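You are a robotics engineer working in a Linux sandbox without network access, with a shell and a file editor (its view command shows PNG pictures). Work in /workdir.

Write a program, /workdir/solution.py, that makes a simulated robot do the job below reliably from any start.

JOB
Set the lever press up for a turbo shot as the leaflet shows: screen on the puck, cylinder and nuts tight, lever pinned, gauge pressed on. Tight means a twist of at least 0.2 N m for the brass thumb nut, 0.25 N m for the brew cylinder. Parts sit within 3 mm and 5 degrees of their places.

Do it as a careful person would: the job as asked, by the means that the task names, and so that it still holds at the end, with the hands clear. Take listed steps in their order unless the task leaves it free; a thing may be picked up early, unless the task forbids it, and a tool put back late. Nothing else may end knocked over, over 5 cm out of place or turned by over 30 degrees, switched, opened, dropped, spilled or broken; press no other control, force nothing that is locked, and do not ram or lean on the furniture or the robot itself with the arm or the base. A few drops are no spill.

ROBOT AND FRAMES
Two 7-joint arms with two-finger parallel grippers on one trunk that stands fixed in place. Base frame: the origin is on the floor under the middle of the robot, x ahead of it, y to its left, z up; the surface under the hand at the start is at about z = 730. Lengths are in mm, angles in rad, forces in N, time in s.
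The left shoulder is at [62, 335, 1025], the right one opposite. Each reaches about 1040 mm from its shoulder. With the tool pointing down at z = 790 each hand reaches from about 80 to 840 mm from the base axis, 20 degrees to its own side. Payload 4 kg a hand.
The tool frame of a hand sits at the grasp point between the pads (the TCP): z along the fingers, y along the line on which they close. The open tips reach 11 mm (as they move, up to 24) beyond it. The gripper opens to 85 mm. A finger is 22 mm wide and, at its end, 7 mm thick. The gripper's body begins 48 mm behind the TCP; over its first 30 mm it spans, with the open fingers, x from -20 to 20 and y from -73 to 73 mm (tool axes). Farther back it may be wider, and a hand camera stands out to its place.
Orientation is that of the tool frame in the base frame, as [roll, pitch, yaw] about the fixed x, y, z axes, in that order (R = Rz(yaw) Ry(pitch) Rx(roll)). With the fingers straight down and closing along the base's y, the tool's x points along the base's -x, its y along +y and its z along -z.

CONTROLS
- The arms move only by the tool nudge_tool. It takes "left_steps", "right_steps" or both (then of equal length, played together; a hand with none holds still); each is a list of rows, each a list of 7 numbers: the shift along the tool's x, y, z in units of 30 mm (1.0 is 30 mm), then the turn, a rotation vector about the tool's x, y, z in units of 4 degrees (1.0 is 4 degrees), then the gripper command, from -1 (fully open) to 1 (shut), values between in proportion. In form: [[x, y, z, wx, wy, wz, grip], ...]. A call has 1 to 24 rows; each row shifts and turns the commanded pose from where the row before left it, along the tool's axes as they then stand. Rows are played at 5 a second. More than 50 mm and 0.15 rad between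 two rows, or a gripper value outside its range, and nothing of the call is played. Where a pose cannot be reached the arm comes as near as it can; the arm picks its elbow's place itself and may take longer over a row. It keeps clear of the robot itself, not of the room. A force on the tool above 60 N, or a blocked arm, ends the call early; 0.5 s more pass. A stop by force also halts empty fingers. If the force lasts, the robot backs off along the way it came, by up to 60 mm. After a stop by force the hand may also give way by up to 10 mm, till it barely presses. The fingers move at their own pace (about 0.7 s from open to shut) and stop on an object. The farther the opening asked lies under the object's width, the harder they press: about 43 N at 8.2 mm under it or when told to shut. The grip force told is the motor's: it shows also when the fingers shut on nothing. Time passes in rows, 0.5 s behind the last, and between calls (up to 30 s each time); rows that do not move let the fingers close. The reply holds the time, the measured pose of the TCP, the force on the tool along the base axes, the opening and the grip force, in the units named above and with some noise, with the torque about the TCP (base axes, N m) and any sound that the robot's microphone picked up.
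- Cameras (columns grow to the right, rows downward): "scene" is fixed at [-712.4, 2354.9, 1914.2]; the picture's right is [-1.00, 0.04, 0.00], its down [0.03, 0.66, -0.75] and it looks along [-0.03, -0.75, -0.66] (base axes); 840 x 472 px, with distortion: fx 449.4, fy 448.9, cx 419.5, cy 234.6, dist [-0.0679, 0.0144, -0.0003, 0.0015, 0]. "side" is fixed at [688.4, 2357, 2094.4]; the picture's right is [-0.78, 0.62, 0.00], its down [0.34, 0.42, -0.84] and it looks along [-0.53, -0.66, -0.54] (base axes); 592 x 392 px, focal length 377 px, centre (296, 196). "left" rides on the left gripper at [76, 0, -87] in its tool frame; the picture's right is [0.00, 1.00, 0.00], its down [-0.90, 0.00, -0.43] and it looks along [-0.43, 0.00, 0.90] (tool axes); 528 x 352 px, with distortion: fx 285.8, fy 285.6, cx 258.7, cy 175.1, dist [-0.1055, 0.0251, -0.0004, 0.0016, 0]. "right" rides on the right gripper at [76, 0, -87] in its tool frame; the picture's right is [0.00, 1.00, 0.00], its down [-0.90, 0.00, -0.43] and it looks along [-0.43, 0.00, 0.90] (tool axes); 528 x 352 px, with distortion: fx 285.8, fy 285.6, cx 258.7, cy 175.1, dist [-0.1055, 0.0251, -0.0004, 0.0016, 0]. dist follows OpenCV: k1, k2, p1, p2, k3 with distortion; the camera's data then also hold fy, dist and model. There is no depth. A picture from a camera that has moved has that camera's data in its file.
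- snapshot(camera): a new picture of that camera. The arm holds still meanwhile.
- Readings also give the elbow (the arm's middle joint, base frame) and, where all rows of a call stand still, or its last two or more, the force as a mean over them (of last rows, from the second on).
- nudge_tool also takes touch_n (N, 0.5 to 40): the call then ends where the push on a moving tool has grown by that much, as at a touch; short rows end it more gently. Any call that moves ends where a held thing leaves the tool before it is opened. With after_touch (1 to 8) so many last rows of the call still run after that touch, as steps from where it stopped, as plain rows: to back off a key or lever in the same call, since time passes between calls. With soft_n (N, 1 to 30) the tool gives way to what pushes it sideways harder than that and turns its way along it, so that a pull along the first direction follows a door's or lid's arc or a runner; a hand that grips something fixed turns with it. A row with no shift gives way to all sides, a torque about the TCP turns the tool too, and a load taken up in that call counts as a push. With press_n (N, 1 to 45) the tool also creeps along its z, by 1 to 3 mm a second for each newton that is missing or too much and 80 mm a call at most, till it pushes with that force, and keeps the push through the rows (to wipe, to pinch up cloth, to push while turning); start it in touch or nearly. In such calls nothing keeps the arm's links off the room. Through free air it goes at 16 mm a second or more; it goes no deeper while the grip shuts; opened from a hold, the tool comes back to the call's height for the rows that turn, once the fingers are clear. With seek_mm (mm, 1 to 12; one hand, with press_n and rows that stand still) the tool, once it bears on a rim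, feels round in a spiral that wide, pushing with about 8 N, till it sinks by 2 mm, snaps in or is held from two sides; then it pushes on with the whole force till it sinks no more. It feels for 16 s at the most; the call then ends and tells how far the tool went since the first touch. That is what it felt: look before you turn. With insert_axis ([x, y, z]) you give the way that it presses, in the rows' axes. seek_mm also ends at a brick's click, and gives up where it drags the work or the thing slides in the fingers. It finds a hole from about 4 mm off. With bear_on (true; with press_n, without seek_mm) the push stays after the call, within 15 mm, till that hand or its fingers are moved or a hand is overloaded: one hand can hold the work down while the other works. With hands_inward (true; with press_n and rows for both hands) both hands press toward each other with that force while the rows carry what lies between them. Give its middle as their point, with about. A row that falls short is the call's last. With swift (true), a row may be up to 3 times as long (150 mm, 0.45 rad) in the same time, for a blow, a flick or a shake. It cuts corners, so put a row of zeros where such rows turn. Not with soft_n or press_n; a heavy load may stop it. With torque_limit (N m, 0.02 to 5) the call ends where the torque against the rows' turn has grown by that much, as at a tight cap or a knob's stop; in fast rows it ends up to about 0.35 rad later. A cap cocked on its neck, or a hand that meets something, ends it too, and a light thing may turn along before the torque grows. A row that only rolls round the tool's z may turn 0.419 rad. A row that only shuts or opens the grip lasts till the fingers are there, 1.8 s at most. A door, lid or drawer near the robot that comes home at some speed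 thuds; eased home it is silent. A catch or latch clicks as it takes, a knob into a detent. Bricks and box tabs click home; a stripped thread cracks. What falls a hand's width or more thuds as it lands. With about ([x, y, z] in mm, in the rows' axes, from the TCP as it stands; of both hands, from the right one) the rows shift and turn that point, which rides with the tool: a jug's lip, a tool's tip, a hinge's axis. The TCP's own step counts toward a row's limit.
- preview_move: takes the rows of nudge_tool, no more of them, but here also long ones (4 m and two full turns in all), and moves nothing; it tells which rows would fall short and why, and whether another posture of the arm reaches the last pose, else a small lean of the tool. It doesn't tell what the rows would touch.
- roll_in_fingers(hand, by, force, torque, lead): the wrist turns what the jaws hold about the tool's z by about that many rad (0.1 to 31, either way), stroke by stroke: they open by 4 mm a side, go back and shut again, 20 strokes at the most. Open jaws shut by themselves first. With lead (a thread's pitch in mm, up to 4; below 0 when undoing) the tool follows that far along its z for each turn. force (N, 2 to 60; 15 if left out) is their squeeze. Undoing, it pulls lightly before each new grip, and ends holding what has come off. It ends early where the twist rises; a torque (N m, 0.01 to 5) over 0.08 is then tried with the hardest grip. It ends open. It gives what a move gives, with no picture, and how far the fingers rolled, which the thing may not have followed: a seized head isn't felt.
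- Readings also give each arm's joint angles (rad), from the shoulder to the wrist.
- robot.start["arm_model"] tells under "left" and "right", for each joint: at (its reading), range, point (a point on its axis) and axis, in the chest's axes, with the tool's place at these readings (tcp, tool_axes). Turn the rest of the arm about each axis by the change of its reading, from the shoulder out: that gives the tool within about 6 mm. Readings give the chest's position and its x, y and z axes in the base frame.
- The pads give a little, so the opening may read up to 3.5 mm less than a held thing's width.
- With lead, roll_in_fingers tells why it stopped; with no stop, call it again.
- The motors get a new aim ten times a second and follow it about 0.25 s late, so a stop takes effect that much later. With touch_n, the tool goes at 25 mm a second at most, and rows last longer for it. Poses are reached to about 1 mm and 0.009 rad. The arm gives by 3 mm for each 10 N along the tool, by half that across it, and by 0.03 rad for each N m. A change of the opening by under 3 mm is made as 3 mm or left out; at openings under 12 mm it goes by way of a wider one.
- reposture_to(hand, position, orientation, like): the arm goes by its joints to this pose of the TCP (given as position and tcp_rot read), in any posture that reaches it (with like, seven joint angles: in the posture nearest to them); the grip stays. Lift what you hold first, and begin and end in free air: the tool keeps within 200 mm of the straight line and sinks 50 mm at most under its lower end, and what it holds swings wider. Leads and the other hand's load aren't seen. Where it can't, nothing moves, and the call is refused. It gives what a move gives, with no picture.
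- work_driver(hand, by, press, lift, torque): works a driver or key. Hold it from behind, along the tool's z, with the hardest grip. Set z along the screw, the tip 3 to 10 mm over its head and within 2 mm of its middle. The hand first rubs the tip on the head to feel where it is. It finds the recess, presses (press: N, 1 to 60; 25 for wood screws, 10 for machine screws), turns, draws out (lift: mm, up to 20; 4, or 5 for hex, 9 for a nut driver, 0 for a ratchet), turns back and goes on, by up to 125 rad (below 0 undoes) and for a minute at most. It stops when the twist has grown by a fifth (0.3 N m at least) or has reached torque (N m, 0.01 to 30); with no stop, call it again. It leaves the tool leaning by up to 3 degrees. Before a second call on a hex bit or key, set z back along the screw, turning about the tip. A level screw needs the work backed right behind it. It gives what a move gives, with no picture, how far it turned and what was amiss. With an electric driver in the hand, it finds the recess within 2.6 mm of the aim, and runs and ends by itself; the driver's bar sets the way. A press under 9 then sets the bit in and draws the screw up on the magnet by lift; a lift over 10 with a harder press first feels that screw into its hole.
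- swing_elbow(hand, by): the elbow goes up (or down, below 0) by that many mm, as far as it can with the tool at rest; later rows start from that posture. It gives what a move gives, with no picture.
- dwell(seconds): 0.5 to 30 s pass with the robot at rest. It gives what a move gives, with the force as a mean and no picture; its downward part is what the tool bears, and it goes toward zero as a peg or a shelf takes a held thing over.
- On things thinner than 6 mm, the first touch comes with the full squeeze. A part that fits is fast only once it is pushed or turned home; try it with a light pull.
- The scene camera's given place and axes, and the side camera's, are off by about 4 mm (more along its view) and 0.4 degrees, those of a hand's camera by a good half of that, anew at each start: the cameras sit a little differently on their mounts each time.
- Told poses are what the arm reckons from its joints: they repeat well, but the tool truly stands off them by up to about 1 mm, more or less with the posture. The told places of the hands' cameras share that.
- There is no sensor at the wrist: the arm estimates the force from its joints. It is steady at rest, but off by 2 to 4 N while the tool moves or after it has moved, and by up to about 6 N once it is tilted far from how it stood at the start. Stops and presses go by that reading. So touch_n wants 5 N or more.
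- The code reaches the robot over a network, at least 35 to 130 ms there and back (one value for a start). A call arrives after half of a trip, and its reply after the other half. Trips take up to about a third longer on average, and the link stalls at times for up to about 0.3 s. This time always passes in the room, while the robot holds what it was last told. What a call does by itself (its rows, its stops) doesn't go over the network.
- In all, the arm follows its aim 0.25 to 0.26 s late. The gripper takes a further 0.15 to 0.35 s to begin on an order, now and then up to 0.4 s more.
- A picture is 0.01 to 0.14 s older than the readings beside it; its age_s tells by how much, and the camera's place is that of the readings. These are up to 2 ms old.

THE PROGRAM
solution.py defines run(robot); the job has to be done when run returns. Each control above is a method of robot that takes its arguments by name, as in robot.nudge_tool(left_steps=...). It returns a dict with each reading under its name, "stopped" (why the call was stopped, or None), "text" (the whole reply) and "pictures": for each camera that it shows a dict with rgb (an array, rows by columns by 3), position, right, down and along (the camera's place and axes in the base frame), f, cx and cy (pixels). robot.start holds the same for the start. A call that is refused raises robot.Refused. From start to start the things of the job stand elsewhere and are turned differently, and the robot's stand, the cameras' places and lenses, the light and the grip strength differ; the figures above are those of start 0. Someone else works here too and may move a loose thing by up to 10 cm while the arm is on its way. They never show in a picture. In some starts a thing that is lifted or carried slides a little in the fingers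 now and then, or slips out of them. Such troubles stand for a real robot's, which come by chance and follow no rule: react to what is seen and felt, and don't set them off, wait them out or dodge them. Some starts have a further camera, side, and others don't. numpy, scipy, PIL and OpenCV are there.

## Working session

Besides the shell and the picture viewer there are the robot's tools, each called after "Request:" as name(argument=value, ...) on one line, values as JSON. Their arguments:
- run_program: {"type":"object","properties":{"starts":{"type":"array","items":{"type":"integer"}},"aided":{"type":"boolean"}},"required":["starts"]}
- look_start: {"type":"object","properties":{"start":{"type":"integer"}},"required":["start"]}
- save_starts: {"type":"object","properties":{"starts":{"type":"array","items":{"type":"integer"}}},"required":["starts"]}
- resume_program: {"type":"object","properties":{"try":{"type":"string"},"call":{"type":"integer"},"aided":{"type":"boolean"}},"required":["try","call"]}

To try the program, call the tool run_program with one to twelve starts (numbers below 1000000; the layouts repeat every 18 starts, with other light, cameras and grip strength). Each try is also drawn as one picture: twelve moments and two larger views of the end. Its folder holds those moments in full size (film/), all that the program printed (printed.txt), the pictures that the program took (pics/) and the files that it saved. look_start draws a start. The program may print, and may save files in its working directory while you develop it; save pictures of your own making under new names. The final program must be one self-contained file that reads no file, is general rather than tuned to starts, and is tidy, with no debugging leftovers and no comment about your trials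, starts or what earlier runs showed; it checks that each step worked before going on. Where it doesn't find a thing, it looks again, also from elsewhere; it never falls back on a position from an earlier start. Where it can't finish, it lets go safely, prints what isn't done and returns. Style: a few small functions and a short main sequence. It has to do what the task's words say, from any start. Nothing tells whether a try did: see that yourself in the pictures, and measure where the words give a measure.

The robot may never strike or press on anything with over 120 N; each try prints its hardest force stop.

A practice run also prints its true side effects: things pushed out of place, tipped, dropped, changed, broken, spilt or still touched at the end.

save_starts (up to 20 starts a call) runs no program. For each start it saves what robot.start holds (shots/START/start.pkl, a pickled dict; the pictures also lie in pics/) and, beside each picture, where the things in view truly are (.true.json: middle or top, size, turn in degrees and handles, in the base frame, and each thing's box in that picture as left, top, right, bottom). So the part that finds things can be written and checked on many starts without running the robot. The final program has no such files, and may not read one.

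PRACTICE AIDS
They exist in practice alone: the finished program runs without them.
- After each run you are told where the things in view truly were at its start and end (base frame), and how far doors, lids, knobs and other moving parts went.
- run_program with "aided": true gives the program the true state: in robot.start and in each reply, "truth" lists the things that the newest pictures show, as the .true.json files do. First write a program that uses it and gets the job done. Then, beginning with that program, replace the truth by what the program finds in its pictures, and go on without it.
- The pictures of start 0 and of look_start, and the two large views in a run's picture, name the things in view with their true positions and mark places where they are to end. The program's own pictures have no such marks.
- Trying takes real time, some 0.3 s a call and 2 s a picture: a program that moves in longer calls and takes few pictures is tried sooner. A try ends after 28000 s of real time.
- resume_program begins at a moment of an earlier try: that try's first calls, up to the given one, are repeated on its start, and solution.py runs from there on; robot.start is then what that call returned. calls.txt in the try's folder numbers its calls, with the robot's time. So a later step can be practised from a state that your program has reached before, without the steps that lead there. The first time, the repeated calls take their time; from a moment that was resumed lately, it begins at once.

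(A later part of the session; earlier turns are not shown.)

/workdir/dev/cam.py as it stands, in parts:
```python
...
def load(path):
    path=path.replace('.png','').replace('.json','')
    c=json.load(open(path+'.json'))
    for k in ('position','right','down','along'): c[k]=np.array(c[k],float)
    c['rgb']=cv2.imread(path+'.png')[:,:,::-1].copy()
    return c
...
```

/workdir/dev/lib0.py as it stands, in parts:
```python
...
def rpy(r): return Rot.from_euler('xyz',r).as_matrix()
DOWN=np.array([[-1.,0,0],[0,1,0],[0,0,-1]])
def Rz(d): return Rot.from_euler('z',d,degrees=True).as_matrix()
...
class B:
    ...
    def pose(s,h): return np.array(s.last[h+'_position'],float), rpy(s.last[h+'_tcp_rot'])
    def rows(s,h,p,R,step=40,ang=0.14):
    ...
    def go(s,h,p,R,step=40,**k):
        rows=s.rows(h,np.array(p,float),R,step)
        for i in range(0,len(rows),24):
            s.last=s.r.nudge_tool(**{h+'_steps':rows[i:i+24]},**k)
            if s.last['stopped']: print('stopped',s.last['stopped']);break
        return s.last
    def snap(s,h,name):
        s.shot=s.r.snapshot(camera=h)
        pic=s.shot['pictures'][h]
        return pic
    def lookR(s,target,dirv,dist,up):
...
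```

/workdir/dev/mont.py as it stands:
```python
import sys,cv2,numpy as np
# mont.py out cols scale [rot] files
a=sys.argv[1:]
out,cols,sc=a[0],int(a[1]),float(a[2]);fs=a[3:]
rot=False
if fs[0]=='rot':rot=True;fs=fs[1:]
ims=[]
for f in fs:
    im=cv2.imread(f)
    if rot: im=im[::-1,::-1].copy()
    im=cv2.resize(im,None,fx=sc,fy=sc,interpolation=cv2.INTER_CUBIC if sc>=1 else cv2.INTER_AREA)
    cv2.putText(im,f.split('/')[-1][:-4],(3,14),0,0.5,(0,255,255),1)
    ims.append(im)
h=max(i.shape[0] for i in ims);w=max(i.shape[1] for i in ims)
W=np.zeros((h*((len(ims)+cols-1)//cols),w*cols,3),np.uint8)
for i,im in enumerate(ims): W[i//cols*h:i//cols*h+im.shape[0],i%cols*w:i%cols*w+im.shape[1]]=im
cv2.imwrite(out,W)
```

View /workdir/v/a.png

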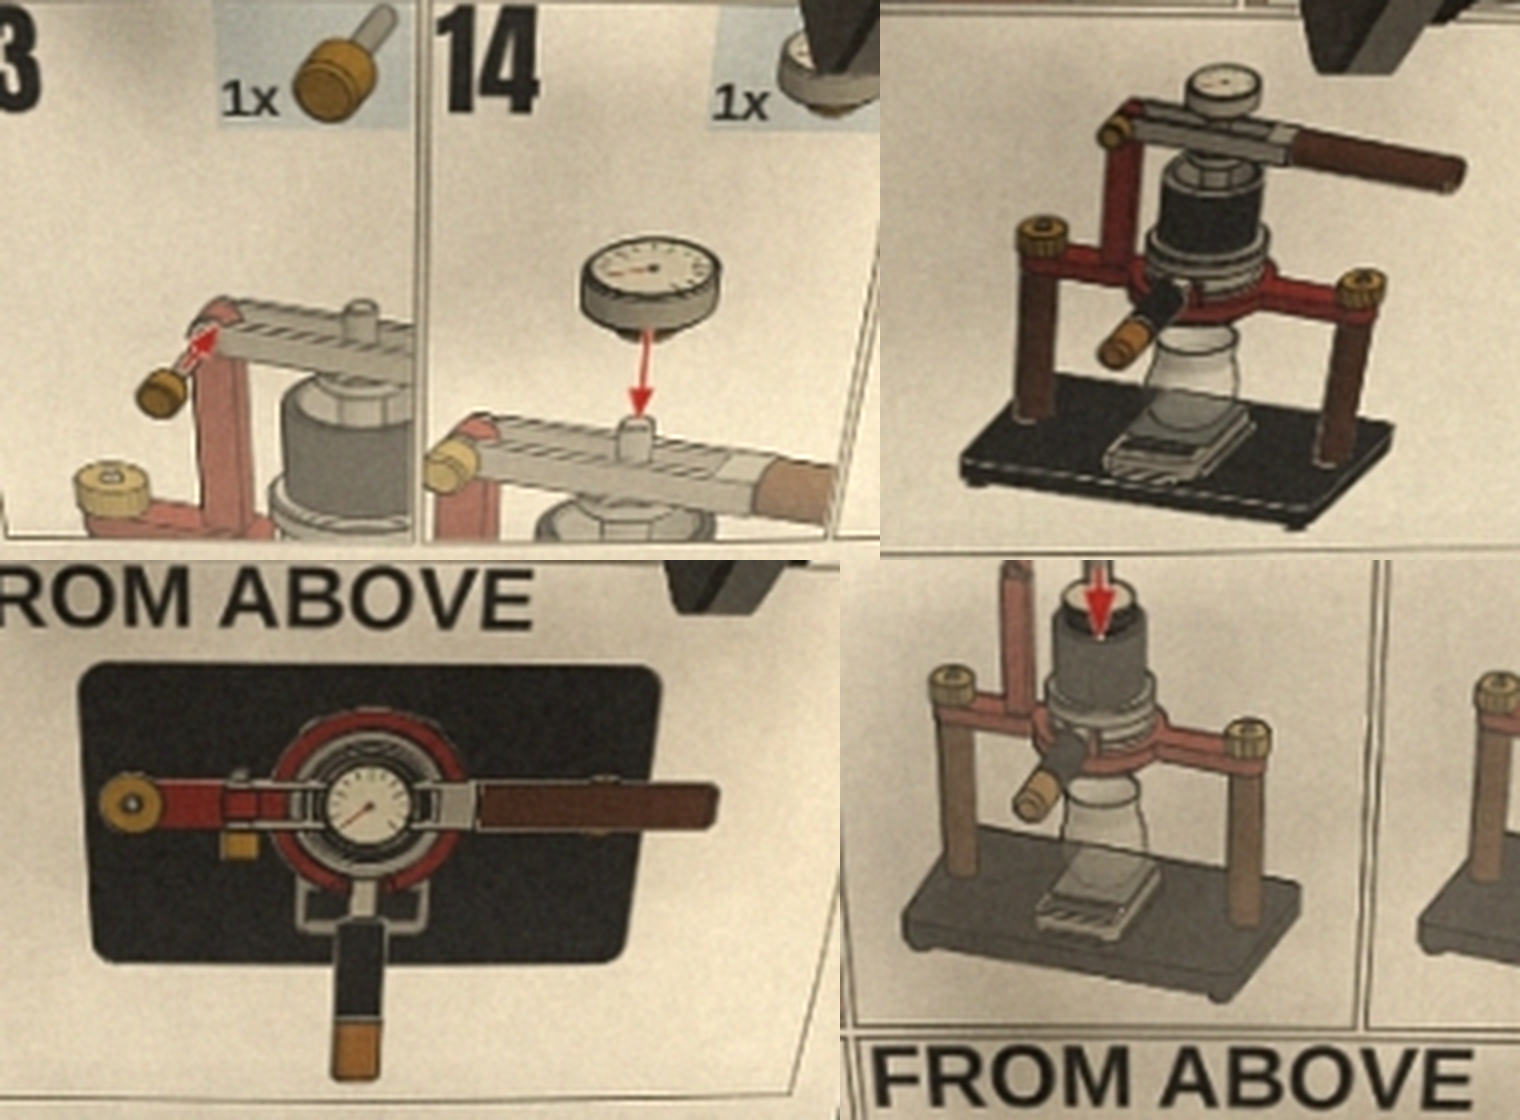

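```bash
cd /workdir; cat > dev/camstats.py <<'E'
import pickle,numpy as np,sys
from lib0 import *
np.set_printoptions(precision=2,suppress=True,linewidth=200)
for s in range(18):
    d=pickle.load(open(f'../shots/{s}/start.pkl','rb'))
    for h in ('left','right'):
        c=d['pictures'][h];R=rpy(d[h+'_tcp_rot']);p=np.array(d[h+'_position'])
        if h=='left' or s>14: print(s,h[0],R.T@(c['position']-p),R.T@c['along'],c['rgb'].shape,c['f'],c.get('fy'),c['cx'],c['cy'],np.array(c.get('dist'))*10,np.array(d[h+'_joint angles']),np.array(d[h+'_tcp_rot']))
E
cd dev; python3 camstats.py
```

```text
0 l [ 76.    -0.61 -86.1 ] [-0.43  0.    0.9 ] (352, 528, 3) 285.8 285.6 258.7 175.1 [-1.05  0.25 -0.    0.02  0.  ] [ 0.46  0.41  0.9   1.6  -0.33  1.3  -2.66] [-3.14  0.   -3.14]
1 l [ 76.2    0.68 -85.9 ] [-0.43 -0.    0.9 ] (352, 528, 3) 285.8 285.6 258.7 175.1 [-1.05  0.25 -0.    0.02  0.  ] [-0.18  0.53 -0.83  1.35  0.39  1.43  2.51] [ 3.14  0.   -3.14]
2 l [ 75.1    0.09 -85.9 ] [-0.43 -0.    0.9 ] (352, 528, 3) 285.8 285.6 258.7 175.1 [-1.05  0.25 -0.    0.02  0.  ] [ 0.62  0.3  -0.17  1.52  0.05  1.33  2.35] [3.14 0.   3.14]
3 l [ 76.3   -0.31 -85.7 ] [-0.43  0.    0.9 ] (352, 528, 3) 285.8 285.6 258.7 175.1 [-1.05  0.25 -0.    0.02  0.  ] [ 0.36  0.41 -0.34  1.28  0.13  1.48  2.45] [ 3.14  0.   -3.14]
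4 l [ 75.1    0.18 -85.9 ] [-0.43  0.    0.9 ] (352, 528, 3) 285.8 285.6 258.7 175.1 [-1.05  0.25 -0.    0.02  0.  ] [-0.39  0.7  -1.22  1.48  0.66  1.41  2.29] [-3.14  0.   -3.14]
5 l [ 75.73  -0.44 -86.35] [-0.43 -0.    0.9 ] (352, 528, 3) 285.8 285.6 258.7 175.1 [-1.05  0.25 -0.    0.02  0.  ] [-0.04  0.57 -0.7   1.37  0.37  1.33  2.48] [-3.14  0.   -3.14]
6 l [ 75.9   -0.61 -86.  ] [-0.43 -0.    0.9 ] (352, 528, 3) 285.8 285.6 258.7 175.1 [-1.05  0.25 -0.    0.02  0.  ] [ 0.08  0.56 -0.58  1.24  0.3   1.43  2.51] [-3.14  0.   -3.14]
7 l [ 76.5   -0.04 -86.1 ] [-0.43 -0.    0.9 ] (352, 528, 3) 285.8 285.6 258.7 175.1 [-1.05  0.25 -0.    0.02  0.  ] [-0.09  0.38 -0.79  1.5   0.27  1.38  2.42] [-3.14  0.   -3.14]
8 l [ 75.8    0.61 -85.9 ] [-0.43  0.    0.9 ] (352, 528, 3) 285.8 285.6 258.7 175.1 [-1.05  0.25 -0.    0.02  0.  ] [ 0.    0.29 -0.59  1.47  0.16  1.43  2.54] [ 3.14  0.   -3.14]
9 l [ 75.9   -0.25 -85.9 ] [-0.43 -0.    0.9 ] (352, 528, 3) 285.8 285.6 258.7 175.1 [-1.05  0.25 -0.    0.02  0.  ] [-0.01  0.23 -0.52  1.46  0.11  1.48  2.64] [-3.14  0.   -3.14]
10 l [ 75.97   0.98 -85.85] [-0.43 -0.    0.9 ] (352, 528, 3) 285.8 285.6 258.7 175.1 [-1.05  0.25 -0.    0.02  0.  ] [-0.13  0.46 -0.64  1.43  0.28  1.34  2.62] [-3.14 -0.   -3.14]
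11 l [ 76.13  -0.03 -86.15] [-0.43  0.    0.9 ] (352, 528, 3) 285.8 285.6 258.7 175.1 [-1.05  0.25 -0.    0.02  0.  ] [-0.26  0.33 -0.92  1.48  0.26  1.46  2.48] [-3.14  0.   -3.14]
12 l [ 76.1   -0.21 -85.9 ] [-0.43  0.    0.9 ] (352, 528, 3) 285.8 285.6 258.7 175.1 [-1.05  0.25 -0.    0.02  0.  ] [-0.07  0.3  -0.68  1.47  0.18  1.45  2.53] [-3.14  0.    3.14]
13 l [ 75.3   -0.59 -86.  ] [-0.43 -0.    0.9 ] (352, 528, 3) 285.8 285.6 258.7 175.1 [-1.05  0.25 -0.    0.02  0.  ] [ 0.81  0.46  1.36  1.61 -0.45  1.45 -2.55] [3.14 0.   3.14]
14 l [ 76.2    0.58 -86.  ] [-0.43  0.    0.9 ] (352, 528, 3) 285.8 285.6 258.7 175.1 [-1.05  0.25 -0.    0.02  0.  ] [ 0.22  0.32 -0.39  1.38  0.12  1.46  2.54] [-3.14  0.    3.14]
15 l [ 76.27  -0.29 -85.95] [-0.43  0.    0.9 ] (352, 528, 3) 285.8 285.6 258.7 175.1 [-1.05  0.25 -0.    0.02  0.  ] [ 0.08  0.3  -0.51  1.48  0.15  1.4   2.54] [-3.14 -0.   -3.14]
15 r [ 76.13   0.08 -87.15] [-0.43  0.    0.9 ] (352, 528, 3) 285.8 285.6 258.7 175.1 [-1.05  0.25 -0.    0.02  0.  ] [-0.81  0.59 -1.49  1.53  0.59  1.56  2.47] [-3.14  0.   -3.14]
16 l [ 75.5   -0.41 -86.1 ] [-0.43  0.    0.9 ] (352, 528, 3) 285.8 285.6 258.7 175.1 [-1.05  0.25 -0.    0.02  0.  ] [-0.43  0.64 -1.13  1.38  0.58  1.47  2.47] [ 3.14  0.   -3.14]
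16 r [ 76.12  -0.39 -86.98] [-0.43  0.    0.9 ] (352, 528, 3) 285.8 285.6 258.7 175.1 [-1.05  0.25 -0.    0.02  0.  ] [-0.7   0.31 -1.31  1.57  0.3   1.49  2.52] [ 3.14  0.   -3.14]
17 l [ 75.47   0.22 -86.05] [-0.43  0.    0.9 ] (352, 528, 3) 285.8 285.6 258.7 175.1 [-1.05  0.25 -0.    0.02  0.  ] [ 0.78  0.38 -0.02  1.55  0.01  1.22  2.34] [ 3.14 -0.    3.14]
17 r [ 75.4   -0.11 -87.  ] [-0.43  0.    0.9 ] (352, 528, 3) 285.8 285.6 258.7 175.1 [-1.05  0.25 -0.    0.02  0.  ] [ 0.39  0.46  0.98  1.54 -0.39  1.35 -2.51] [-3.14  0.   -3.14]
```

```bash
cd /workdir
cat >> dev/lib0.py <<'E'
class Rec:
    """records every call of the robot to log.pkl"""
    def __init__(s,robot):
        s._r=robot; s.start=robot.start; s.Refused=robot.Refused; s.f=open('log.pkl','wb'); pickle.dump(('start',{},robot.start),s.f)
    def __getattr__(s,n):
        def f(**k):
            r=getattr(s._r,n)(**k); pickle.dump((n,k,r),s.f); s.f.flush(); return r
        return f
def readlog(d):
    f=open(d+'/log.pkl','rb');L=[]
    while True:
        try: L.append(pickle.load(f))
        except EOFError: return L
np.set_printoptions(precision=2,suppress=True,linewidth=200)
E
cat > solution.py <<'E'
import sys,os
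sys.path.insert(0,'/workdir/dev')
from lib0 import *
def err(b,h,p,R):
    p0,R0=b.pose(h); return np.r_[p0-p,np.degrees(Rot.from_matrix(R0@R.T).as_rotvec())]
def run(robot):
    robot=Rec(robot)
    b=B(robot)
    h='right'
    for p,R in [((450,-430,950),Rz(90)@DOWN),((400,-500,900),Rz(150)@DOWN),((380,-620,800),Rz(100)@DOWN)]:
        for i in range(4):
            b.go(h,p,R); print('go',err(b,h,p,R),b.last[h+'_force'])
        for i in range(2):
            b.last=robot.nudge_tool(right_steps=[[0,0,0,0,0,0,-1]]); print('zero',err(b,h,p,R))
    for g in (-1,-0.4,0.3,1):
        b.g[h]=g
        b.go(h,(380,-620,765),R); b.go(h,(380,-620,765),R);b.go(h,(380,-620,765),R)
        r=b.go(h,(380,-620,735),R,step=2,touch_n=6)
        print(r[h+'_opening'],r[h+'_position'],r[h+'_force'],r['t'])
        b.last=r=robot.nudge_tool(right_steps=[[0,0,0,0,0,0,g]]*2);print(' zero',r[h+'_position'],r[h+'_force'])
        b.last=r=robot.nudge_tool(right_steps=[[0,0,0.1,0,0,0,g]]);print(' +3',r[h+'_position'],r[h+'_force'])
        b.last=r=robot.nudge_tool(right_steps=[[0,0,0,0,0,0,g]]*2);print(' zero',r[h+'_position'],r[h+'_force'])
        b.last=r=robot.nudge_tool(right_steps=[[0,0,0.1,0,0,0,g]]);print(' +3',r[h+'_position'],r[h+'_force'])
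        b.go(h,(380,-620,765),R)
    print(r['text'])
    b.g[h]=-1
    b.go(h,(380,-620,1000),R)
    b.go(h,(430,-100,1060),Rz(90)@DOWN)
    p,R=b.lookR((430,-100,1110),(0,-1,-0.25),300,(0,0,1)); 
    print(p,R)
    r=robot.reposture_to(hand='left',position=list(p),orientation=list(Rot.from_matrix(R).as_euler('xyz')));b.last=r;print(r['text'])
    for yaw in (90,180,270):
      b.go(h,(430,-100,1060),Rz(yaw)@DOWN)
      for g in (-1,-0.3,0.4):
        if yaw==180 and g>-1: continue
        b.g[h]=g
        for i in range(2): b.go(h,(430,-100,1060),Rz(yaw)@DOWN)
        print(b.last['right_opening'])
        b.snap('left','')
E
```

```text
(no output)
```

Request:
run_program(starts=[2], aided=true)

```text
start 2: the program crashed; ended at 84 s after 76 calls; force stops 0; side effects: none; picture: runs/005_start2/film.png
truly, at the start (base frame, mm): press base middle [450.0, -52.0, 822.0], turned -88.0 degrees; slim scale middle [347.0, 130.0, 747.0], turned -88.0 degrees; shot glass middle [341.0, 320.0, 771.0], turned -178.0 degrees; walnut pillar middle [541.0, 326.0, 795.0], turned -88.0 degrees; walnut pillar middle [543.0, 264.0, 795.0], turned -88.0 degrees; red press bridge middle [454.0, 228.0, 805.0], turned -88.0 degrees; press portafilter middle [381.0, -230.0, 762.0], turned -88.0 degrees; tamped basket middle [302.0, -344.0, 752.0], turned -172.0 degrees; small puck screen middle [344.0, -418.0, 753.0], turned -88.0 degrees; press piston middle [480.0, -552.0, 748.0], turned -93.0 degrees; press lever middle [566.0, -263.0, 759.0], turned -88.0 degrees; hinge pin middle [336.0, 40.0, 748.0], turned 109.0 degrees; brass thumb nut middle [583.0, 214.0, 747.0], turned -148.0 degrees; brass thumb nut middle [335.0, -139.0, 747.0], turned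 36.0 degrees; brew cylinder middle [441.0, -325.0, 768.0], turned -88.0 degrees; pressure gauge middle [498.0, -399.0, 751.0], turned 156.0 degrees
truly, at the end (base frame, mm): press base middle [450.0, -52.0, 822.0], turned -88.0 degrees; slim scale middle [347.0, 130.0, 747.0], turned -88.0 degrees; shot glass middle [341.0, 320.0, 771.0], turned -178.0 degrees; walnut pillar middle [541.0, 326.0, 795.0], turned -88.0 degrees; walnut pillar middle [543.0, 264.0, 795.0], turned -88.0 degrees; red press bridge middle [454.0, 228.0, 805.0], turned -88.0 degrees; press portafilter middle [381.0, -230.0, 762.0], turned -88.0 degrees; tamped basket middle [302.0, -344.0, 752.0], turned -172.0 degrees; small puck screen middle [344.0, -418.0, 753.0], turned -88.0 degrees; press piston middle [480.0, -552.0, 748.0], turned -93.0 degrees; press lever middle [566.0, -263.0, 759.0], turned -88.0 degrees; hinge pin middle [336.0, 40.0, 748.0], turned 109.0 degrees; brass thumb nut middle [583.0, 214.0, 747.0], turned -148.0 degrees; brass thumb nut middle [335.0, -139.0, 747.0], turned 36.0 degrees; brew cylinder middle [441.0, -325.0, 768.0], turned -88.0 degrees; pressure gauge middle [498.0, -399.0, 751.0], turned 156.0 degrees
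.4] 32.2
 zero [391.5, -415.5, 896.4] [1.4, 0.4, 1.4]
 +3 [391.4, -415.3, 893.0] [0.5, 0.1, 2.1]
 zero [391.5, -415.4, 893.3] [0.5, 0.0, 2.1]
 +3 [391.6, -415.5, 890.7] [0.2, 1.2, 2.0]
59.1 [377.4, -424.6, 872.9] [1.1, 1.8, 0.9] 46.2
 zero [377.4, -424.6, 872.9] [1.0, 1.8, 0.9]
 +3 [377.3, -424.8, 869.9] [0.1, 0.9, 1.5]
 zero [377.3, -424.8, 869.9] [0.1, 0.9, 1.5]
 +3 [377.3, -424.7, 866.9] [-0.4, -0.2, 1.6]
30.4 [360.7, -435.6, 848.0] [0.1, 0.7, 0.7] 61.1
 zero [360.7, -435.7, 848.1] [0.0, 0.6, 0.7]
 +3 [360.8, -435.7, 845.1] [-0.2, 0.6, 2.2]
 zero [360.8, -435.7, 845.2] [-0.1, 0.6, 2.2]
 +3 [360.6, -435.4, 842.0] [-0.6, 0.7, 2.4]
0.0 [348.5, -442.7, 831.3] [0.1, 0.5, 1.1] 75.0
 zero [348.6, -442.7, 831.3] [0.0, 0.5, 1.0]
 +3 [348.5, -442.7, 827.7] [-0.2, 0.1, 1.0]
 zero [348.6, -442.8, 827.9] [-0.2, 0.1, 1.0]
 +3 [348.5, -443.1, 824.6] [-0.7, 0.1, 1.3]
t: 78.9
left_position: [373.9, 43.2, 1042.9]
left_tcp_rot: [3.14, 0.0, 3.141]
left_force: [0.7, -0.9, -0.5]
left_ft_torque: [0.07, 0.23, -0.05]
left_opening: 85.1
left_grip_force: 0.1
left_joint angles: [0.616, 0.298, -0.166, 1.518, 0.051, 1.33, 2.354]
left_elbow: [163.1, 264.0, 1427.2]
right_position: [348.5, -443.1, 824.6]
right_tcp_rot: [-3.023, -0.075, -1.887]
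right_force: [-0.7, 0.1, 1.3]
right_ft_torque: [-0.01, -0.02, -0.07]
right_opening: 0.0
right_grip_force: 28.7
right_joint angles: [-1.009, 1.63, -2.07, 2.347, 1.368, 2.049, 3.063]
right_elbow: [271.1, -694.1, 1006.0]
right joints allow a turn about the tool's z of: [6.283, 0.0]
chest position: [-0.1, -0.3, 1024.9]
chest axes: [[1.0, 0.0001, 0.0], [-0.0001, 1.0, 0.0001], [0.0, -0.0001, 1.0]]
[ 430.    90.6 1125.7] [[ 0.   -1.   -0.  ]
 [ 0.2   0.   -0.98]
 [ 0.98  0.    0.2 ]]
Traceback (most recent call last):
  File "solution.py", line 31, in run
    r=robot.reposture_to(hand='left',position=list(p),orientation=list(Rot.from_matrix(R).as_euler('xyz')));b.last=r;print(r['text'])
  File "/workdir/dev/lib0.py", line 46, in f
    r=getattr(s._r,n)(**k); pickle.dump((n,k,r),s.f); s.f.flush(); return r
Refused: it found no way there; nothing moved
```

```bash
cd /workdir; head -20 runs/005_start2/printed.txt; mkdir -p src; cat > src/a_base.py <<'E'
import itertools

import cv2
import numpy as np
from scipy.spatial.transform import Rotation


# ---------------------------------------------------------------- poses (4 x 4, mm)

def at(x=0.0, y=0.0, z=0.0):
    pose = np.eye(4)
    pose[:3, 3] = x, y, z
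    return pose


def spun(rotvec):
    pose = np.eye(4)
    pose[:3, :3] = cv2.Rodrigues(np.asarray(rotvec, float))[0]
    return pose


def rx(deg):
    return spun([np.radians(deg), 0, 0])


def ry(deg):
    return spun([0, np.radians(deg), 0])


def rz(deg):
    return spun([0, 0, np.radians(deg)])


def inv(pose):
    return np.linalg.inv(pose)


def apply(pose, points):
    return points @ pose[:3, :3].T + pose[:3, 3]


def unit(v):
    return v / np.maximum(np.linalg.norm(v, axis=-1, keepdims=True), 1e-9)


def rotvec(pose):
    return Rotation.from_matrix(pose[:3, :3]).as_rotvec()


def gap(a, b):
    """Distance (mm) and angle (degrees) between two poses."""
    return np.linalg.norm(a[:3, 3] - b[:3, 3]), np.degrees(np.linalg.norm(rotvec(inv(a) @ b)))


def between(a, b, share, extra_turns=0):
    """The pose part way from a to b, with whole turns about the vertical added."""
    pose = rz(360 * extra_turns * share) @ a @ spun(rotvec(inv(a) @ b) * share)
    pose[:3, 3] = a[:3, 3] + share * (b[:3, 3] - a[:3, 3])
    return pose


def raised(pose, mm):
    return at(z=mm) @ pose


def heading(pose):
    return np.degrees(np.arctan2(pose[1, 0], pose[0, 0]))


def tilt(pose):
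    return np.degrees(np.arccos(np.clip(pose[2, 2], -1, 1)))
E
cat > dev/arm0.py <<'E'
import sys; sys.path.insert(0,'/workdir/src')
from a_base import *
from lib0 import Rec, readlog
DOWN=ry(180)
def signed(a,b,axis): return np.arctan2(np.cross(a,b)@axis,a@b)
class Arm:
    def __init__(s,robot,side):
        s.robot,s.side=robot,side; s.grip=-1; s.read=robot.start
        m=robot.start['arm_model'][side]; pts=np.array(m['point'])
        s.shoulder=pts[0]*[1,1,0]+[0,0,pts[1,2]]+robot.start['chest position']
        s.L=[np.linalg.norm(pts[3]-pts[1]),np.linalg.norm(pts[5]-pts[3]),np.linalg.norm(m['tcp']-pts[5])]
        s.sign=1 if side=='left' else -1
    def __getitem__(s,k): return np.array(s.read[s.side+'_'+k])
    @property
    def pose(s):
        T=at(*s['position']); T[:3,:3]=Rotation.from_euler('xyz',s['tcp_rot']).as_matrix(); return T
    def posture(s,T):
        a,b,c=s.L; w=T[:3,3]-c*T[:3,2]-s.shoulder; d=np.linalg.norm(w); dd=np.clip(d,abs(a-b)+1,a+b-1)
        az=np.arctan2(w[1],w[0]); n=np.array([-np.sin(az),np.cos(az),0])
        q2=np.arccos(w[2]/d)-np.arccos((a*a+dd*dd-b*b)/(2*a*dd)); q4=np.pi-np.arccos((a*a+b*b-dd*dd)/(2*a*b))
        f=np.array([np.cos(az)*np.sin(q2+q4),np.sin(az)*np.sin(q2+q4),np.cos(q2+q4)])
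        h=unit(np.cross(f,T[:3,2]))
        return d,np.array([-s.sign*az,q2,0,q4,s.sign*signed(n,h,f),np.arccos(f@T[:3,2]),s.sign*signed(-h,T[:3,1],T[:3,2])])
    def line(s,A,B,speed=40,turn=0.14,k=0):
        d,a=gap(A,B); n=max(1,int(np.ceil(max(d/speed,np.radians(abs(360*k)-a if k else a)/turn))))
        if k: n=int(n*1.1)+1
        return [between(A,B,(i+1)/n,k) for i in range(n)]
    def route(s,B,**kw):
        A=s.pose; q0=s['joint angles'][6]; q1=s.posture(B)[1][6]
        best=None
        for k in (0,1,-1):
            q=np.unwrap([q0]+[s.posture(between(A,B,t,k))[1][6] for t in np.linspace(0,1,30)])
            if abs(q[-1]-q1)<1: return s.line(A,B,k=k,**kw)
        raise Exception('no route')
    def follow(s,poses,**opt):
        while poses:
            P=s.pose; rows=[]
            for T in poses[:24]:
                D=inv(P)@T; rows.append([float(v) for v in (*D[:3,3]/30,*np.degrees(rotvec(D))/4,s.grip)]); P=T
            s.read=s.robot.nudge_tool(**{s.side+'_steps':rows},**opt); poses=poses[24:]
            if s.read['stopped']: break
        return s.read['stopped']
    def go(s,B,speed=40,turn=0.13,**opt): return s.follow(s.route(B,speed=speed,turn=turn),**opt)
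    def repost(s,T):
        s.read=s.robot.reposture_to(hand=s.side,position=T[:3,3].tolist(),orientation=Rotation.from_matrix(T[:3,:3]).as_euler('xyz').tolist(),like=s.posture(T)[1].tolist())
    def snap(s): return s.robot.snapshot(camera=s.side)['pictures'][s.side]
    def err(s,T): return np.r_[s.pose[:3,3]-T[:3,3],np.degrees(rotvec(s.pose@inv(T)))]
    def setgrip(s,w):
        s.grip=float(np.clip(1-2*w/85,-1,1)); s.follow([s.pose])
CAM=at(76,0,-87); CAM[:3,:3]=np.array([[0,1,0],[-.902,0,-.4317],[-.4317,0,.902]]).T
def lookat(tgt,az,el,dist,roll=0):
    # camera looks along azimuth az, el degrees downward; roll 0: camera on the near side (picture upside down)
    C=at(*tgt)@rz(az)@ry(90+el)@rz(90+roll)@at(z=-dist)
    return C@inv(CAM)
E
cat > solution.py <<'E'
import sys,os
sys.path.insert(0,'/workdir/dev')
from arm0 import *
def run(robot):
    robot=Rec(robot)
    L,R=Arm(robot,'left'),Arm(robot,'right')
    for a in (L,R):
        print(a.posture(a.pose),a['joint angles'])
        T=at(400,a.sign*350,1050)@rz(180)@DOWN
        a.repost(T); print('rep',a.err(T),a.posture(T)[1],a['joint angles'],a.read['t'])
    a=R
    for T in [at(450,-430,950)@rz(90)@DOWN,at(300,-200,950)@rz(-100)@DOWN@rx(20),at(380,-620,800)@rz(100)@DOWN]:
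        for i in range(3):
            a.go(T); print('go',a.err(T),a['force'])
        print(a.posture(T)[1],a['joint angles'])
    for w in (85,58,30,5):
        a.setgrip(w)
        a.go(raised(T,-38));a.go(raised(T,-38))
        print(a.go(raised(T,-65),speed=2,touch_n=6))
        print(a['opening'],a['position'],a['force'],a.read['t'])
        for dz in (0,-3,0,-3):
            a.follow([raised(a.pose,dz)]*2);print('  ',dz,a['position'],a['force'])
        a.go(T)
    a.setgrip(85)
    a.go(raised(T,200))
    a.go(at(430,-100,1060)@rz(90)@DOWN)
    L.repost(lookat((430,-100,1100),-90,25,300,180));print(L['joint angles'])
    for yaw in (90,180,270):
      T=at(430,-100,1060)@rz(yaw)@DOWN
      a.go(T)
      for w in (85,56,27):
        if yaw==180 and w<85: continue
        a.setgrip(w); a.go(T)
        L.snap()
E
cd dev; python3 -c "
from arm0 import *
print(lookat((430,-100,1100),-90,25,300,180)); print(lookat((0,0,0),0,64.4,300))"
```

```text
go [  1.8   48.6   22.9    0.09  -0.12 -30.32] [-0.3, 1.2, 0.5]
go [  0.8   48.9   23.1   -0.02  -0.09 -30.38] [-0.6, 1.6, 1.6]
go [  0.3   49.3   21.6    0.07  -0.65 -29.92] [0.2, 0.7, 0.8]
go [ -0.7   49.3   20.8    0.01  -0.64 -29.41] [0.5, 0.5, 0.5]
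zero [ -0.6   49.3   20.8    0.01  -0.64 -29.41]
zero [ -0.6   49.3   20.8    0.01  -0.64 -29.41]
go [ 48.4  119.8   70.8    0.36  -0.6  -89.4 ] [0.2, 0.0, 0.9]
go [ 47.4  119.9   69.9    0.42  -0.58 -88.89] [0.2, 0.8, 1.0]
go [ 46.2  119.8   68.9    0.42  -0.58 -88.89] [0.2, -0.1, 1.0]
go [ 45.2  120.4   68.8    0.64  -1.11 -88.37] [0.4, 0.6, -0.5]
zero [ 45.2  120.4   68.9    0.64  -1.11 -88.37]
zero [ 45.2  120.4   68.8    0.64  -1.11 -88.37]
go [ 64.1  239.5  166.9    0.11  -1.18 -38.37] [0.8, 0.8, 1.1]
go [ 62.7  237.6  164.7    0.11  -1.18 -38.37] [1.4, 0.9, 0.9]
go [ 61.5  236.   162.5    0.23  -1.14 -37.92] [-0.1, 2.2, 0.5]
go [ 59.2  234.9  160.7    0.23  -1.14 -37.92] [1.2, 1.3, 0.1]
zero [ 59.3  234.9  160.8    0.17  -1.18 -37.92]
zero [ 59.3  235.   160.8    0.17  -1.18 -37.92]
85.1 [391.4, -415.5, 896.3] [1.4, 0.5, 1.4] 32.2
 zero [391.5, -415.5, 896.4] [1.4, 0.4, 1.4]
[[   0.     -1.      0.    430.  ]
 [   0.01   -0.     -1.     84.13]
 [   1.      0.      0.01 1151.66]
 [   0.      0.      0.      1.  ]]
[[ -1.    -0.     0.   -53.59]
 [ -0.     1.    -0.     0.  ]
 [ -0.    -0.    -1.   183.58]
 [  0.     0.     0.     1.  ]]
```

Request:
run_program(starts=[2], aided=true)

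```text
start 2: the program ran to its end; ended at 109 s after 75 calls; force stops 0; side effects: none; picture: runs/006_start2/film.png
truly, at the start (base frame, mm): press base middle [450.0, -52.0, 822.0], turned -88.0 degrees; slim scale middle [347.0, 130.0, 747.0], turned -88.0 degrees; shot glass middle [341.0, 320.0, 771.0], turned -178.0 degrees; walnut pillar middle [541.0, 326.0, 795.0], turned -88.0 degrees; walnut pillar middle [543.0, 264.0, 795.0], turned -88.0 degrees; red press bridge middle [454.0, 228.0, 805.0], turned -88.0 degrees; press portafilter middle [381.0, -230.0, 762.0], turned -88.0 degrees; tamped basket middle [302.0, -344.0, 752.0], turned -172.0 degrees; small puck screen middle [344.0, -418.0, 753.0], turned -88.0 degrees; press piston middle [480.0, -552.0, 748.0], turned -93.0 degrees; press lever middle [566.0, -263.0, 759.0], turned -88.0 degrees; hinge pin middle [336.0, 40.0, 748.0], turned 109.0 degrees; brass thumb nut middle [583.0, 214.0, 747.0], turned -148.0 degrees; brass thumb nut middle [335.0, -139.0, 747.0], turned 36.0 degrees; brew cylinder middle [441.0, -325.0, 768.0], turned -88.0 degrees; pressure gauge middle [498.0, -399.0, 751.0], turned 156.0 degrees
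truly, at the end (base frame, mm): press base middle [450.0, -52.0, 822.0], turned -88.0 degrees; slim scale middle [347.0, 130.0, 747.0], turned -88.0 degrees; shot glass middle [341.0, 320.0, 771.0], turned -178.0 degrees; walnut pillar middle [541.0, 326.0, 795.0], turned -88.0 degrees; walnut pillar middle [543.0, 264.0, 795.0], turned -88.0 degrees; red press bridge middle [454.0, 228.0, 805.0], turned -88.0 degrees; press portafilter middle [381.0, -230.0, 762.0], turned -88.0 degrees; tamped basket middle [302.0, -344.0, 752.0], turned -172.0 degrees; small puck screen middle [344.0, -418.0, 753.0], turned -88.0 degrees; press piston middle [480.0, -552.0, 748.0], turned -93.0 degrees; press lever middle [566.0, -263.0, 759.0], turned -88.0 degrees; hinge pin middle [336.0, 40.0, 748.0], turned 109.0 degrees; brass thumb nut middle [335.0, -139.0, 747.0], turned 36.0 degrees; brew cylinder middle [441.0, -325.0, 768.0], turned -88.0 degrees; pressure gauge middle [498.0, -399.0, 751.0], turned 156.0 degrees; press parts board middle [438.0, -53.0, 746.0], turned -88.0 degrees
   0.  ] [-0.06  0.09  0.    1.75  0.    1.3   0.06] [-0.14  0.09 -0.08  1.75  0.01  1.3   0.05] 14.7
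go [ 0.7   0.   -0.2   0.11 -0.09  0.22] [-0.4  1.   1.6]
go [-0.5   0.1  -0.3   0.11 -0.03 -0.36] [0.  1.  0.3]
go [ 0.   -0.1   0.4  -0.4   0.09  0.22] [-0.3  0.1  0.8]
[-0.25  0.33  0.    1.79 -0.    1.02 -1.32] [-0.04  0.33  0.27  1.8  -0.09  1.03 -1.22]
go [ 0.4   0.2   0.3   0.28 -0.08  0.21] [-0.2  0.1  0.3]
go [ 0.1  -0.8   0.7  -0.17  0.   -0.42] [ 0.5 -0.2  0.4]
go [ 0.5   0.4  -0.6  -0.15  0.12  0.1 ] [0.5 0.3 0.4]
[ 0.31  0.27  0.    1.95 -0.17  1.24  1.16] [-0.04  0.31 -0.45  1.94 -0.06  1.22  1.02]
go [ 0.7   0.3  -1.6   0.24 -0.05  0.01] [-0.8  1.5  0.4]
go [ 0.5   0.5  -0.3   0.02 -0.09  0.19] [0.  1.4 0.1]
go [-0.7  -0.2   1.    0.02 -0.09  0.19] [ 0.3  1.5 -0.7]
[-0.74  0.63  0.    1.89 -0.    0.62 -0.66] [-0.46  0.65  0.41  1.9  -0.41  0.67 -0.27]
stopped in row 13 (right hand): the force on the tool changed by as much as was asked; the commanded pose now lies on the row's line, as far along as the tool got
85.1 [ 380.4 -620.4  740.6] [-0.5 -0.3  1.2] 38.2
   0 [ 380.4 -620.4  740.6] [-0.8 -0.2  0.9]
   -3 [ 380.4 -620.5  740.4] [-1.7  0.8  7.1]
   0 [ 380.4 -620.5  740.4] [-1.8  0.8  7.1]
   -3 [ 380.5 -620.5  740.4] [-2.9  1.9 13.7]
stopped in row 10 (right hand): the force on the tool changed by as much as was asked; the commanded pose now lies on the row's line, as far along as the tool got
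58.4 [ 380.8 -620.   749.2] [-1.7  1.   2.3] 48.4
   0 [ 380.9 -620.3  749.3] [-1.8  0.6  1.8]
   -3 [ 381.1 -620.3  749. ] [-1.8  1.   7. ]
   0 [ 381.  -620.3  749. ] [-1.6  0.6  7. ]
   -3 [ 381.3 -620.3  748.8] [-3.7  1.9 13.5]
stopped in row 7 (right hand): the force on the tool changed by as much as was asked; the commanded pose now lies on the row's line, as far along as the tool got
29.9 [ 380.  -619.6  753.5] [-0.8  0.3  1.4] 58.2
   0 [ 380.  -619.6  753.5] [-0.7  0.4  1.2]
   -3 [ 380.3 -619.5  753.3] [-1.3  1.3  7.4]
   0 [ 380.3 -619.5  753.3] [-1.4  1.4  7.4]
   -3 [ 380.4 -619.5  753.3] [-1.4  2.  13.7]
stopped in row 6 (right hand): the force on the tool changed by as much as was asked; the commanded pose now lies on the row's line, as far along as the tool got
4.4 [ 380.5 -620.   753.9] [-1.4  0.6  2. ] 67.5
   0 [ 380.7 -620.   753.9] [-1.1  0.7  1.4]
   -3 [ 380.6 -620.1  753.9] [-0.8  1.4  7. ]
   0 [ 380.6 -620.1  753.9] [-0.8  1.3  7.2]
   -3 [ 380.8 -620.1  753.8] [-3.2  2.7 14. ]
[-0.2   0.47 -0.04  2.03 -1.43  1.66  2.5 ]
```

```bash
cd /workdir; D=$(ls -d runs/* | tail -1); cat $D/printed.txt | cut -c1-170; python3 dev/mont.py v/a.png 4 0.95 $(ls $D/pics/*.png | grep -v 000_)
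```

```text
(np.float64(536.8507729433059), array([0.74, 0.29, 0.  , 1.52, 0.  , 1.33, 2.4 ])) [ 0.62  0.3  -0.17  1.52  0.05  1.33  2.35]
rep [-0.3   0.2  -0.2  -0.21 -0.11 -0.11] [-0.06  0.09  0.    1.75  0.    1.3   0.06] [ 0.    0.09  0.08  1.76 -0.01  1.3   0.08] 7.4
(np.float64(506.78880626906744), array([0.11, 0.25, 0.  , 1.64, 0.  , 1.25, 3.04])) [-0.74  0.69 -1.49  1.62  0.69  1.48  2.35]
rep [-0.2  -0.1   0.1   0.03 -0.    0.  ] [-0.06  0.09  0.    1.75  0.    1.3   0.06] [-0.14  0.09 -0.08  1.75  0.01  1.3   0.05] 14.7
go [ 0.7   0.   -0.2   0.11 -0.09  0.22] [-0.4  1.   1.6]
go [-0.5   0.1  -0.3   0.11 -0.03 -0.36] [0.  1.  0.3]
go [ 0.   -0.1   0.4  -0.4   0.09  0.22] [-0.3  0.1  0.8]
[-0.25  0.33  0.    1.79 -0.    1.02 -1.32] [-0.04  0.33  0.27  1.8  -0.09  1.03 -1.22]
go [ 0.4   0.2   0.3   0.28 -0.08  0.21] [-0.2  0.1  0.3]
go [ 0.1  -0.8   0.7  -0.17  0.   -0.42] [ 0.5 -0.2  0.4]
go [ 0.5   0.4  -0.6  -0.15  0.12  0.1 ] [0.5 0.3 0.4]
[ 0.31  0.27  0.    1.95 -0.17  1.24  1.16] [-0.04  0.31 -0.45  1.94 -0.06  1.22  1.02]
go [ 0.7   0.3  -1.6   0.24 -0.05  0.01] [-0.8  1.5  0.4]
go [ 0.5   0.5  -0.3   0.02 -0.09  0.19] [0.  1.4 0.1]
go [-0.7  -0.2   1.    0.02 -0.09  0.19] [ 0.3  1.5 -0.7]
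[-0.74  0.63  0.    1.89 -0.    0.62 -0.66] [-0.46  0.65  0.41  1.9  -0.41  0.67 -0.27]
stopped in row 13 (right hand): the force on the tool changed by as much as was asked; the commanded pose now lies on the row's line, as far along as the tool got
85.1 [ 380.4 -620.4  740.6] [-0.5 -0.3  1.2] 38.2
   0 [ 380.4 -620.4  740.6] [-0.8 -0.2  0.9]
   -3 [ 380.4 -620.5  740.4] [-1.7  0.8  7.1]
   0 [ 380.4 -620.5  740.4] [-1.8  0.8  7.1]
   -3 [ 380.5 -620.5  740.4] [-2.9  1.9 13.7]
stopped in row 10 (right hand): the force on the tool changed by as much as was asked; the commanded pose now lies on the row's line, as far along as the tool got
58.4 [ 380.8 -620.   749.2] [-1.7  1.   2.3] 48.4
   0 [ 380.9 -620.3  749.3] [-1.8  0.6  1.8]
   -3 [ 381.1 -620.3  749. ] [-1.8  1.   7. ]
   0 [ 381.  -620.3  749. ] [-1.6  0.6  7. ]
   -3 [ 381.3 -620.3  748.8] [-3.7  1.9 13.5]
stopped in row 7 (right hand): the force on the tool changed by as much as was asked; the commanded pose now lies on the row's line, as far along as the tool got
29.9 [ 380.  -619.6  753.5] [-0.8  0.3  1.4] 58.2
   0 [ 380.  -619.6  753.5] [-0.7  0.4  1.2]
   -3 [ 380.3 -619.5  753.3] [-1.3  1.3  7.4]
   0 [ 380.3 -619.5  753.3] [-1.4  1.4  7.4]
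   -3 [ 380.4 -619.5  753.3] [-1.4  2.  13.7]
stopped in row 6 (right hand): the force on the tool changed by as much as was asked; the commanded pose now lies on the row's line, as far along as the tool got
4.4 [ 380.5 -620.   753.9] [-1.4  0.6  2. ] 67.5
   0 [ 380.7 -620.   753.9] [-1.1  0.7  1.4]
   -3 [ 380.6 -620.1  753.9] [-0.8  1.4  7. ]
   0 [ 380.6 -620.1  753.9] [-0.8  1.3  7.2]
   -3 [ 380.8 -620.1  753.8] [-3.2  2.7 14. ]
[-0.2   0.47 -0.04  2.03 -1.43  1.66  2.5 ]
```

View /workdir/v/a.png

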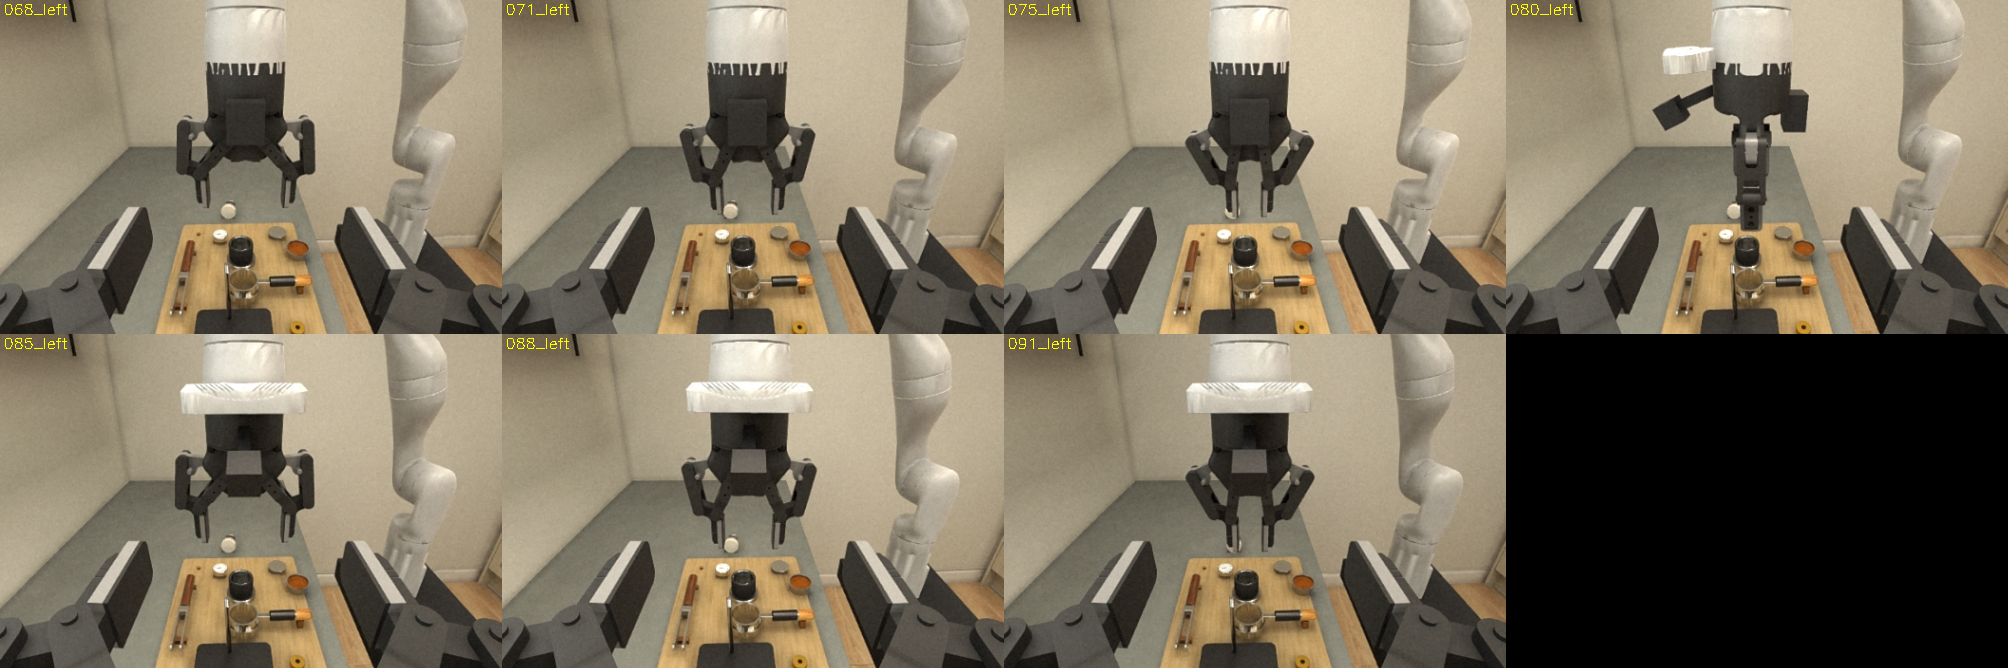

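```bash
cd /workdir/dev; cat > an1.py <<'E'
from arm0 import *
L=readlog('../runs/006_start2')
def P(r,h):
    T=at(*r[h+'_position']); T[:3,:3]=Rotation.from_euler('xyz',r[h+'_tcp_rot']).as_matrix(); return T
C=None
for i,(n,k,r) in enumerate(L):
    if n=='reposture_to' and k['hand']=='right':
        C=at(*k['position']);C[:3,:3]=Rotation.from_euler('xyz',k['orientation']).as_matrix()
    if n=='nudge_tool' and 'right_steps' in k:
        for row in k['right_steps']:
            D=spun(np.radians(4)*np.array(row[3:6]));D[:3,3]=np.array(row[:3])*30;C=C@D
        M=P(r,'right')
        if r['stopped']: C=M
        if i<22 or i>52: print(i,len(k['right_steps']),M[:3,3]-C[:3,3],np.degrees(rotvec(M@inv(C))),r['t'])
    if n!='snapshot': last=r
    else:
        c=r['pictures']['left'];T=P(last,'left'); print('cam',T[:3,:3].T@(c['position']-T[:3,3]),T[:3,:3].T@c['along']*100,T[:3,:3].T@c['right']*100)
E
python3 an1.py
```

```text
3 13 [ 0.5  -0.04 -0.15] [ 0.15 -0.09  0.22] 17.9
4 1 [-0.    0.06 -0.45] [ 0.26 -0.13 -0.14] 18.6
5 1 [-0.   -0.05 -0.05] [-0.14 -0.04  0.08] 19.4
6 23 [ 0.08 -0.05 -0.4 ] [ 0.14 -0.11  0.29] 24.6
7 1 [ 0.18 -0.86  0.3 ] [-0.04 -0.11 -0.12] 25.4
8 1 [ 0.68 -0.46 -0.3 ] [-0.19  0.01 -0.02] 26.1
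9 22 [ 1.19 -0.68 -0.52] [ 0.05 -0.04 -0.01] 31.1
10 1 [ 1.69 -0.19 -0.82] [ 0.07 -0.13  0.18] 31.9
11 1 [ 0.99 -0.39  0.18] [ 0.08 -0.22  0.37] 32.7
12 1 [ 0.99 -0.29 -0.02] [ 0.08 -0.22  0.37] 33.4
13 1 [ 0.64 -0.53 -0.72] [0.15 0.06 0.09] 34.2
14 1 [1.14 0.37 0.08] [ 0.08 -0.17  0.28] 35.0
15 14 [0. 0. 0.] [-0. -0.  0.] 38.2
16 2 [0. 0. 0.] [-0. -0.  0.] 39.2
17 2 [ 0.  -0.1  2.8] [-0. -0.  0.] 40.1
18 2 [ 0.  -0.1  2.8] [-0. -0.  0.] 41.1
19 2 [ 0.1 -0.1  5.8] [-0. -0.  0.] 42.1
20 2 [-0.8 -0.4  0.2] [0.1  0.11 0.07] 43.0
21 1 [-0.5 -0.4  0.5] [0.1  0.11 0.07] 44.4
53 1 [-0.45  1.57 -1.23] [0.06 0.42 0.24] 88.9
54 1 [-0.44  0.76 -1.32] [0.18 0.45 0.17] 89.6
cam [ 74.46  -0.71 -87.23] [-42.97   0.18  90.3 ] [  0.09 100.    -0.14]
56 1 [-1.44  0.96 -1.02] [ 0.06 -0.07  0.17] 91.1
57 1 [-1.05  1.37 -1.02] [0.18 0.07 0.1 ] 91.8
cam [ 74.46  -0.52 -87.33] [-42.97   0.08  90.3 ] [  0.09 100.    -0.04]
59 1 [-1.05  1.47 -1.02] [-0.34  0.13  0.04] 93.1
60 1 [-0.85  0.47 -0.71] [-0.22  0.16 -0.09] 93.9
cam [ 74.46  -0.72 -87.33] [-42.96   0.09  90.3 ] [  0.1  100.    -0.05]
62 13 [-1.14  1.07 -0.92] [-0.19 -0.07  0.32] 97.1
63 1 [-1.44  1.17 -0.92] [-0.13  0.44  0.32] 98.7
64 1 [-0.94  0.97 -1.02] [-0.1   0.15  0.2 ] 99.4
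cam [ 74.36  -0.72 -87.33] [-42.96   0.09  90.3 ] [  0.09 100.    -0.05]
66 13 [-0.74  0.77 -0.62] [0.07 0.25 0.39] 102.7
67 1 [-1.14  0.97 -0.42] [0.13 0.25 0.33] 103.5
68 1 [-0.24  0.97 -0.72] [-0.22  0.45  0.45] 104.2
cam [ 74.45  -0.7  -87.36] [-43.05   0.07  90.26] [  0.06 100.    -0.04]
70 1 [-0.34  0.97 -0.82] [-0.22  0.45  0.45] 105.7
71 1 [-0.74  0.97 -1.01] [-0.1   0.02 -0.05] 106.4
cam [ 74.84  -0.22 -87.15] [-42.98  -0.14  90.29] [ -0.   100.     0.16]
73 1 [-0.84  0.97 -0.91] [-0.1   0.02 -0.05] 107.9
74 1 [-0.34  0.57 -1.01] [ 0.13  0.22 -0.04] 108.6
cam [ 74.47  -0.45 -87.12] [-42.96  -0.08  90.3 ] [  0.08 100.     0.13]
```

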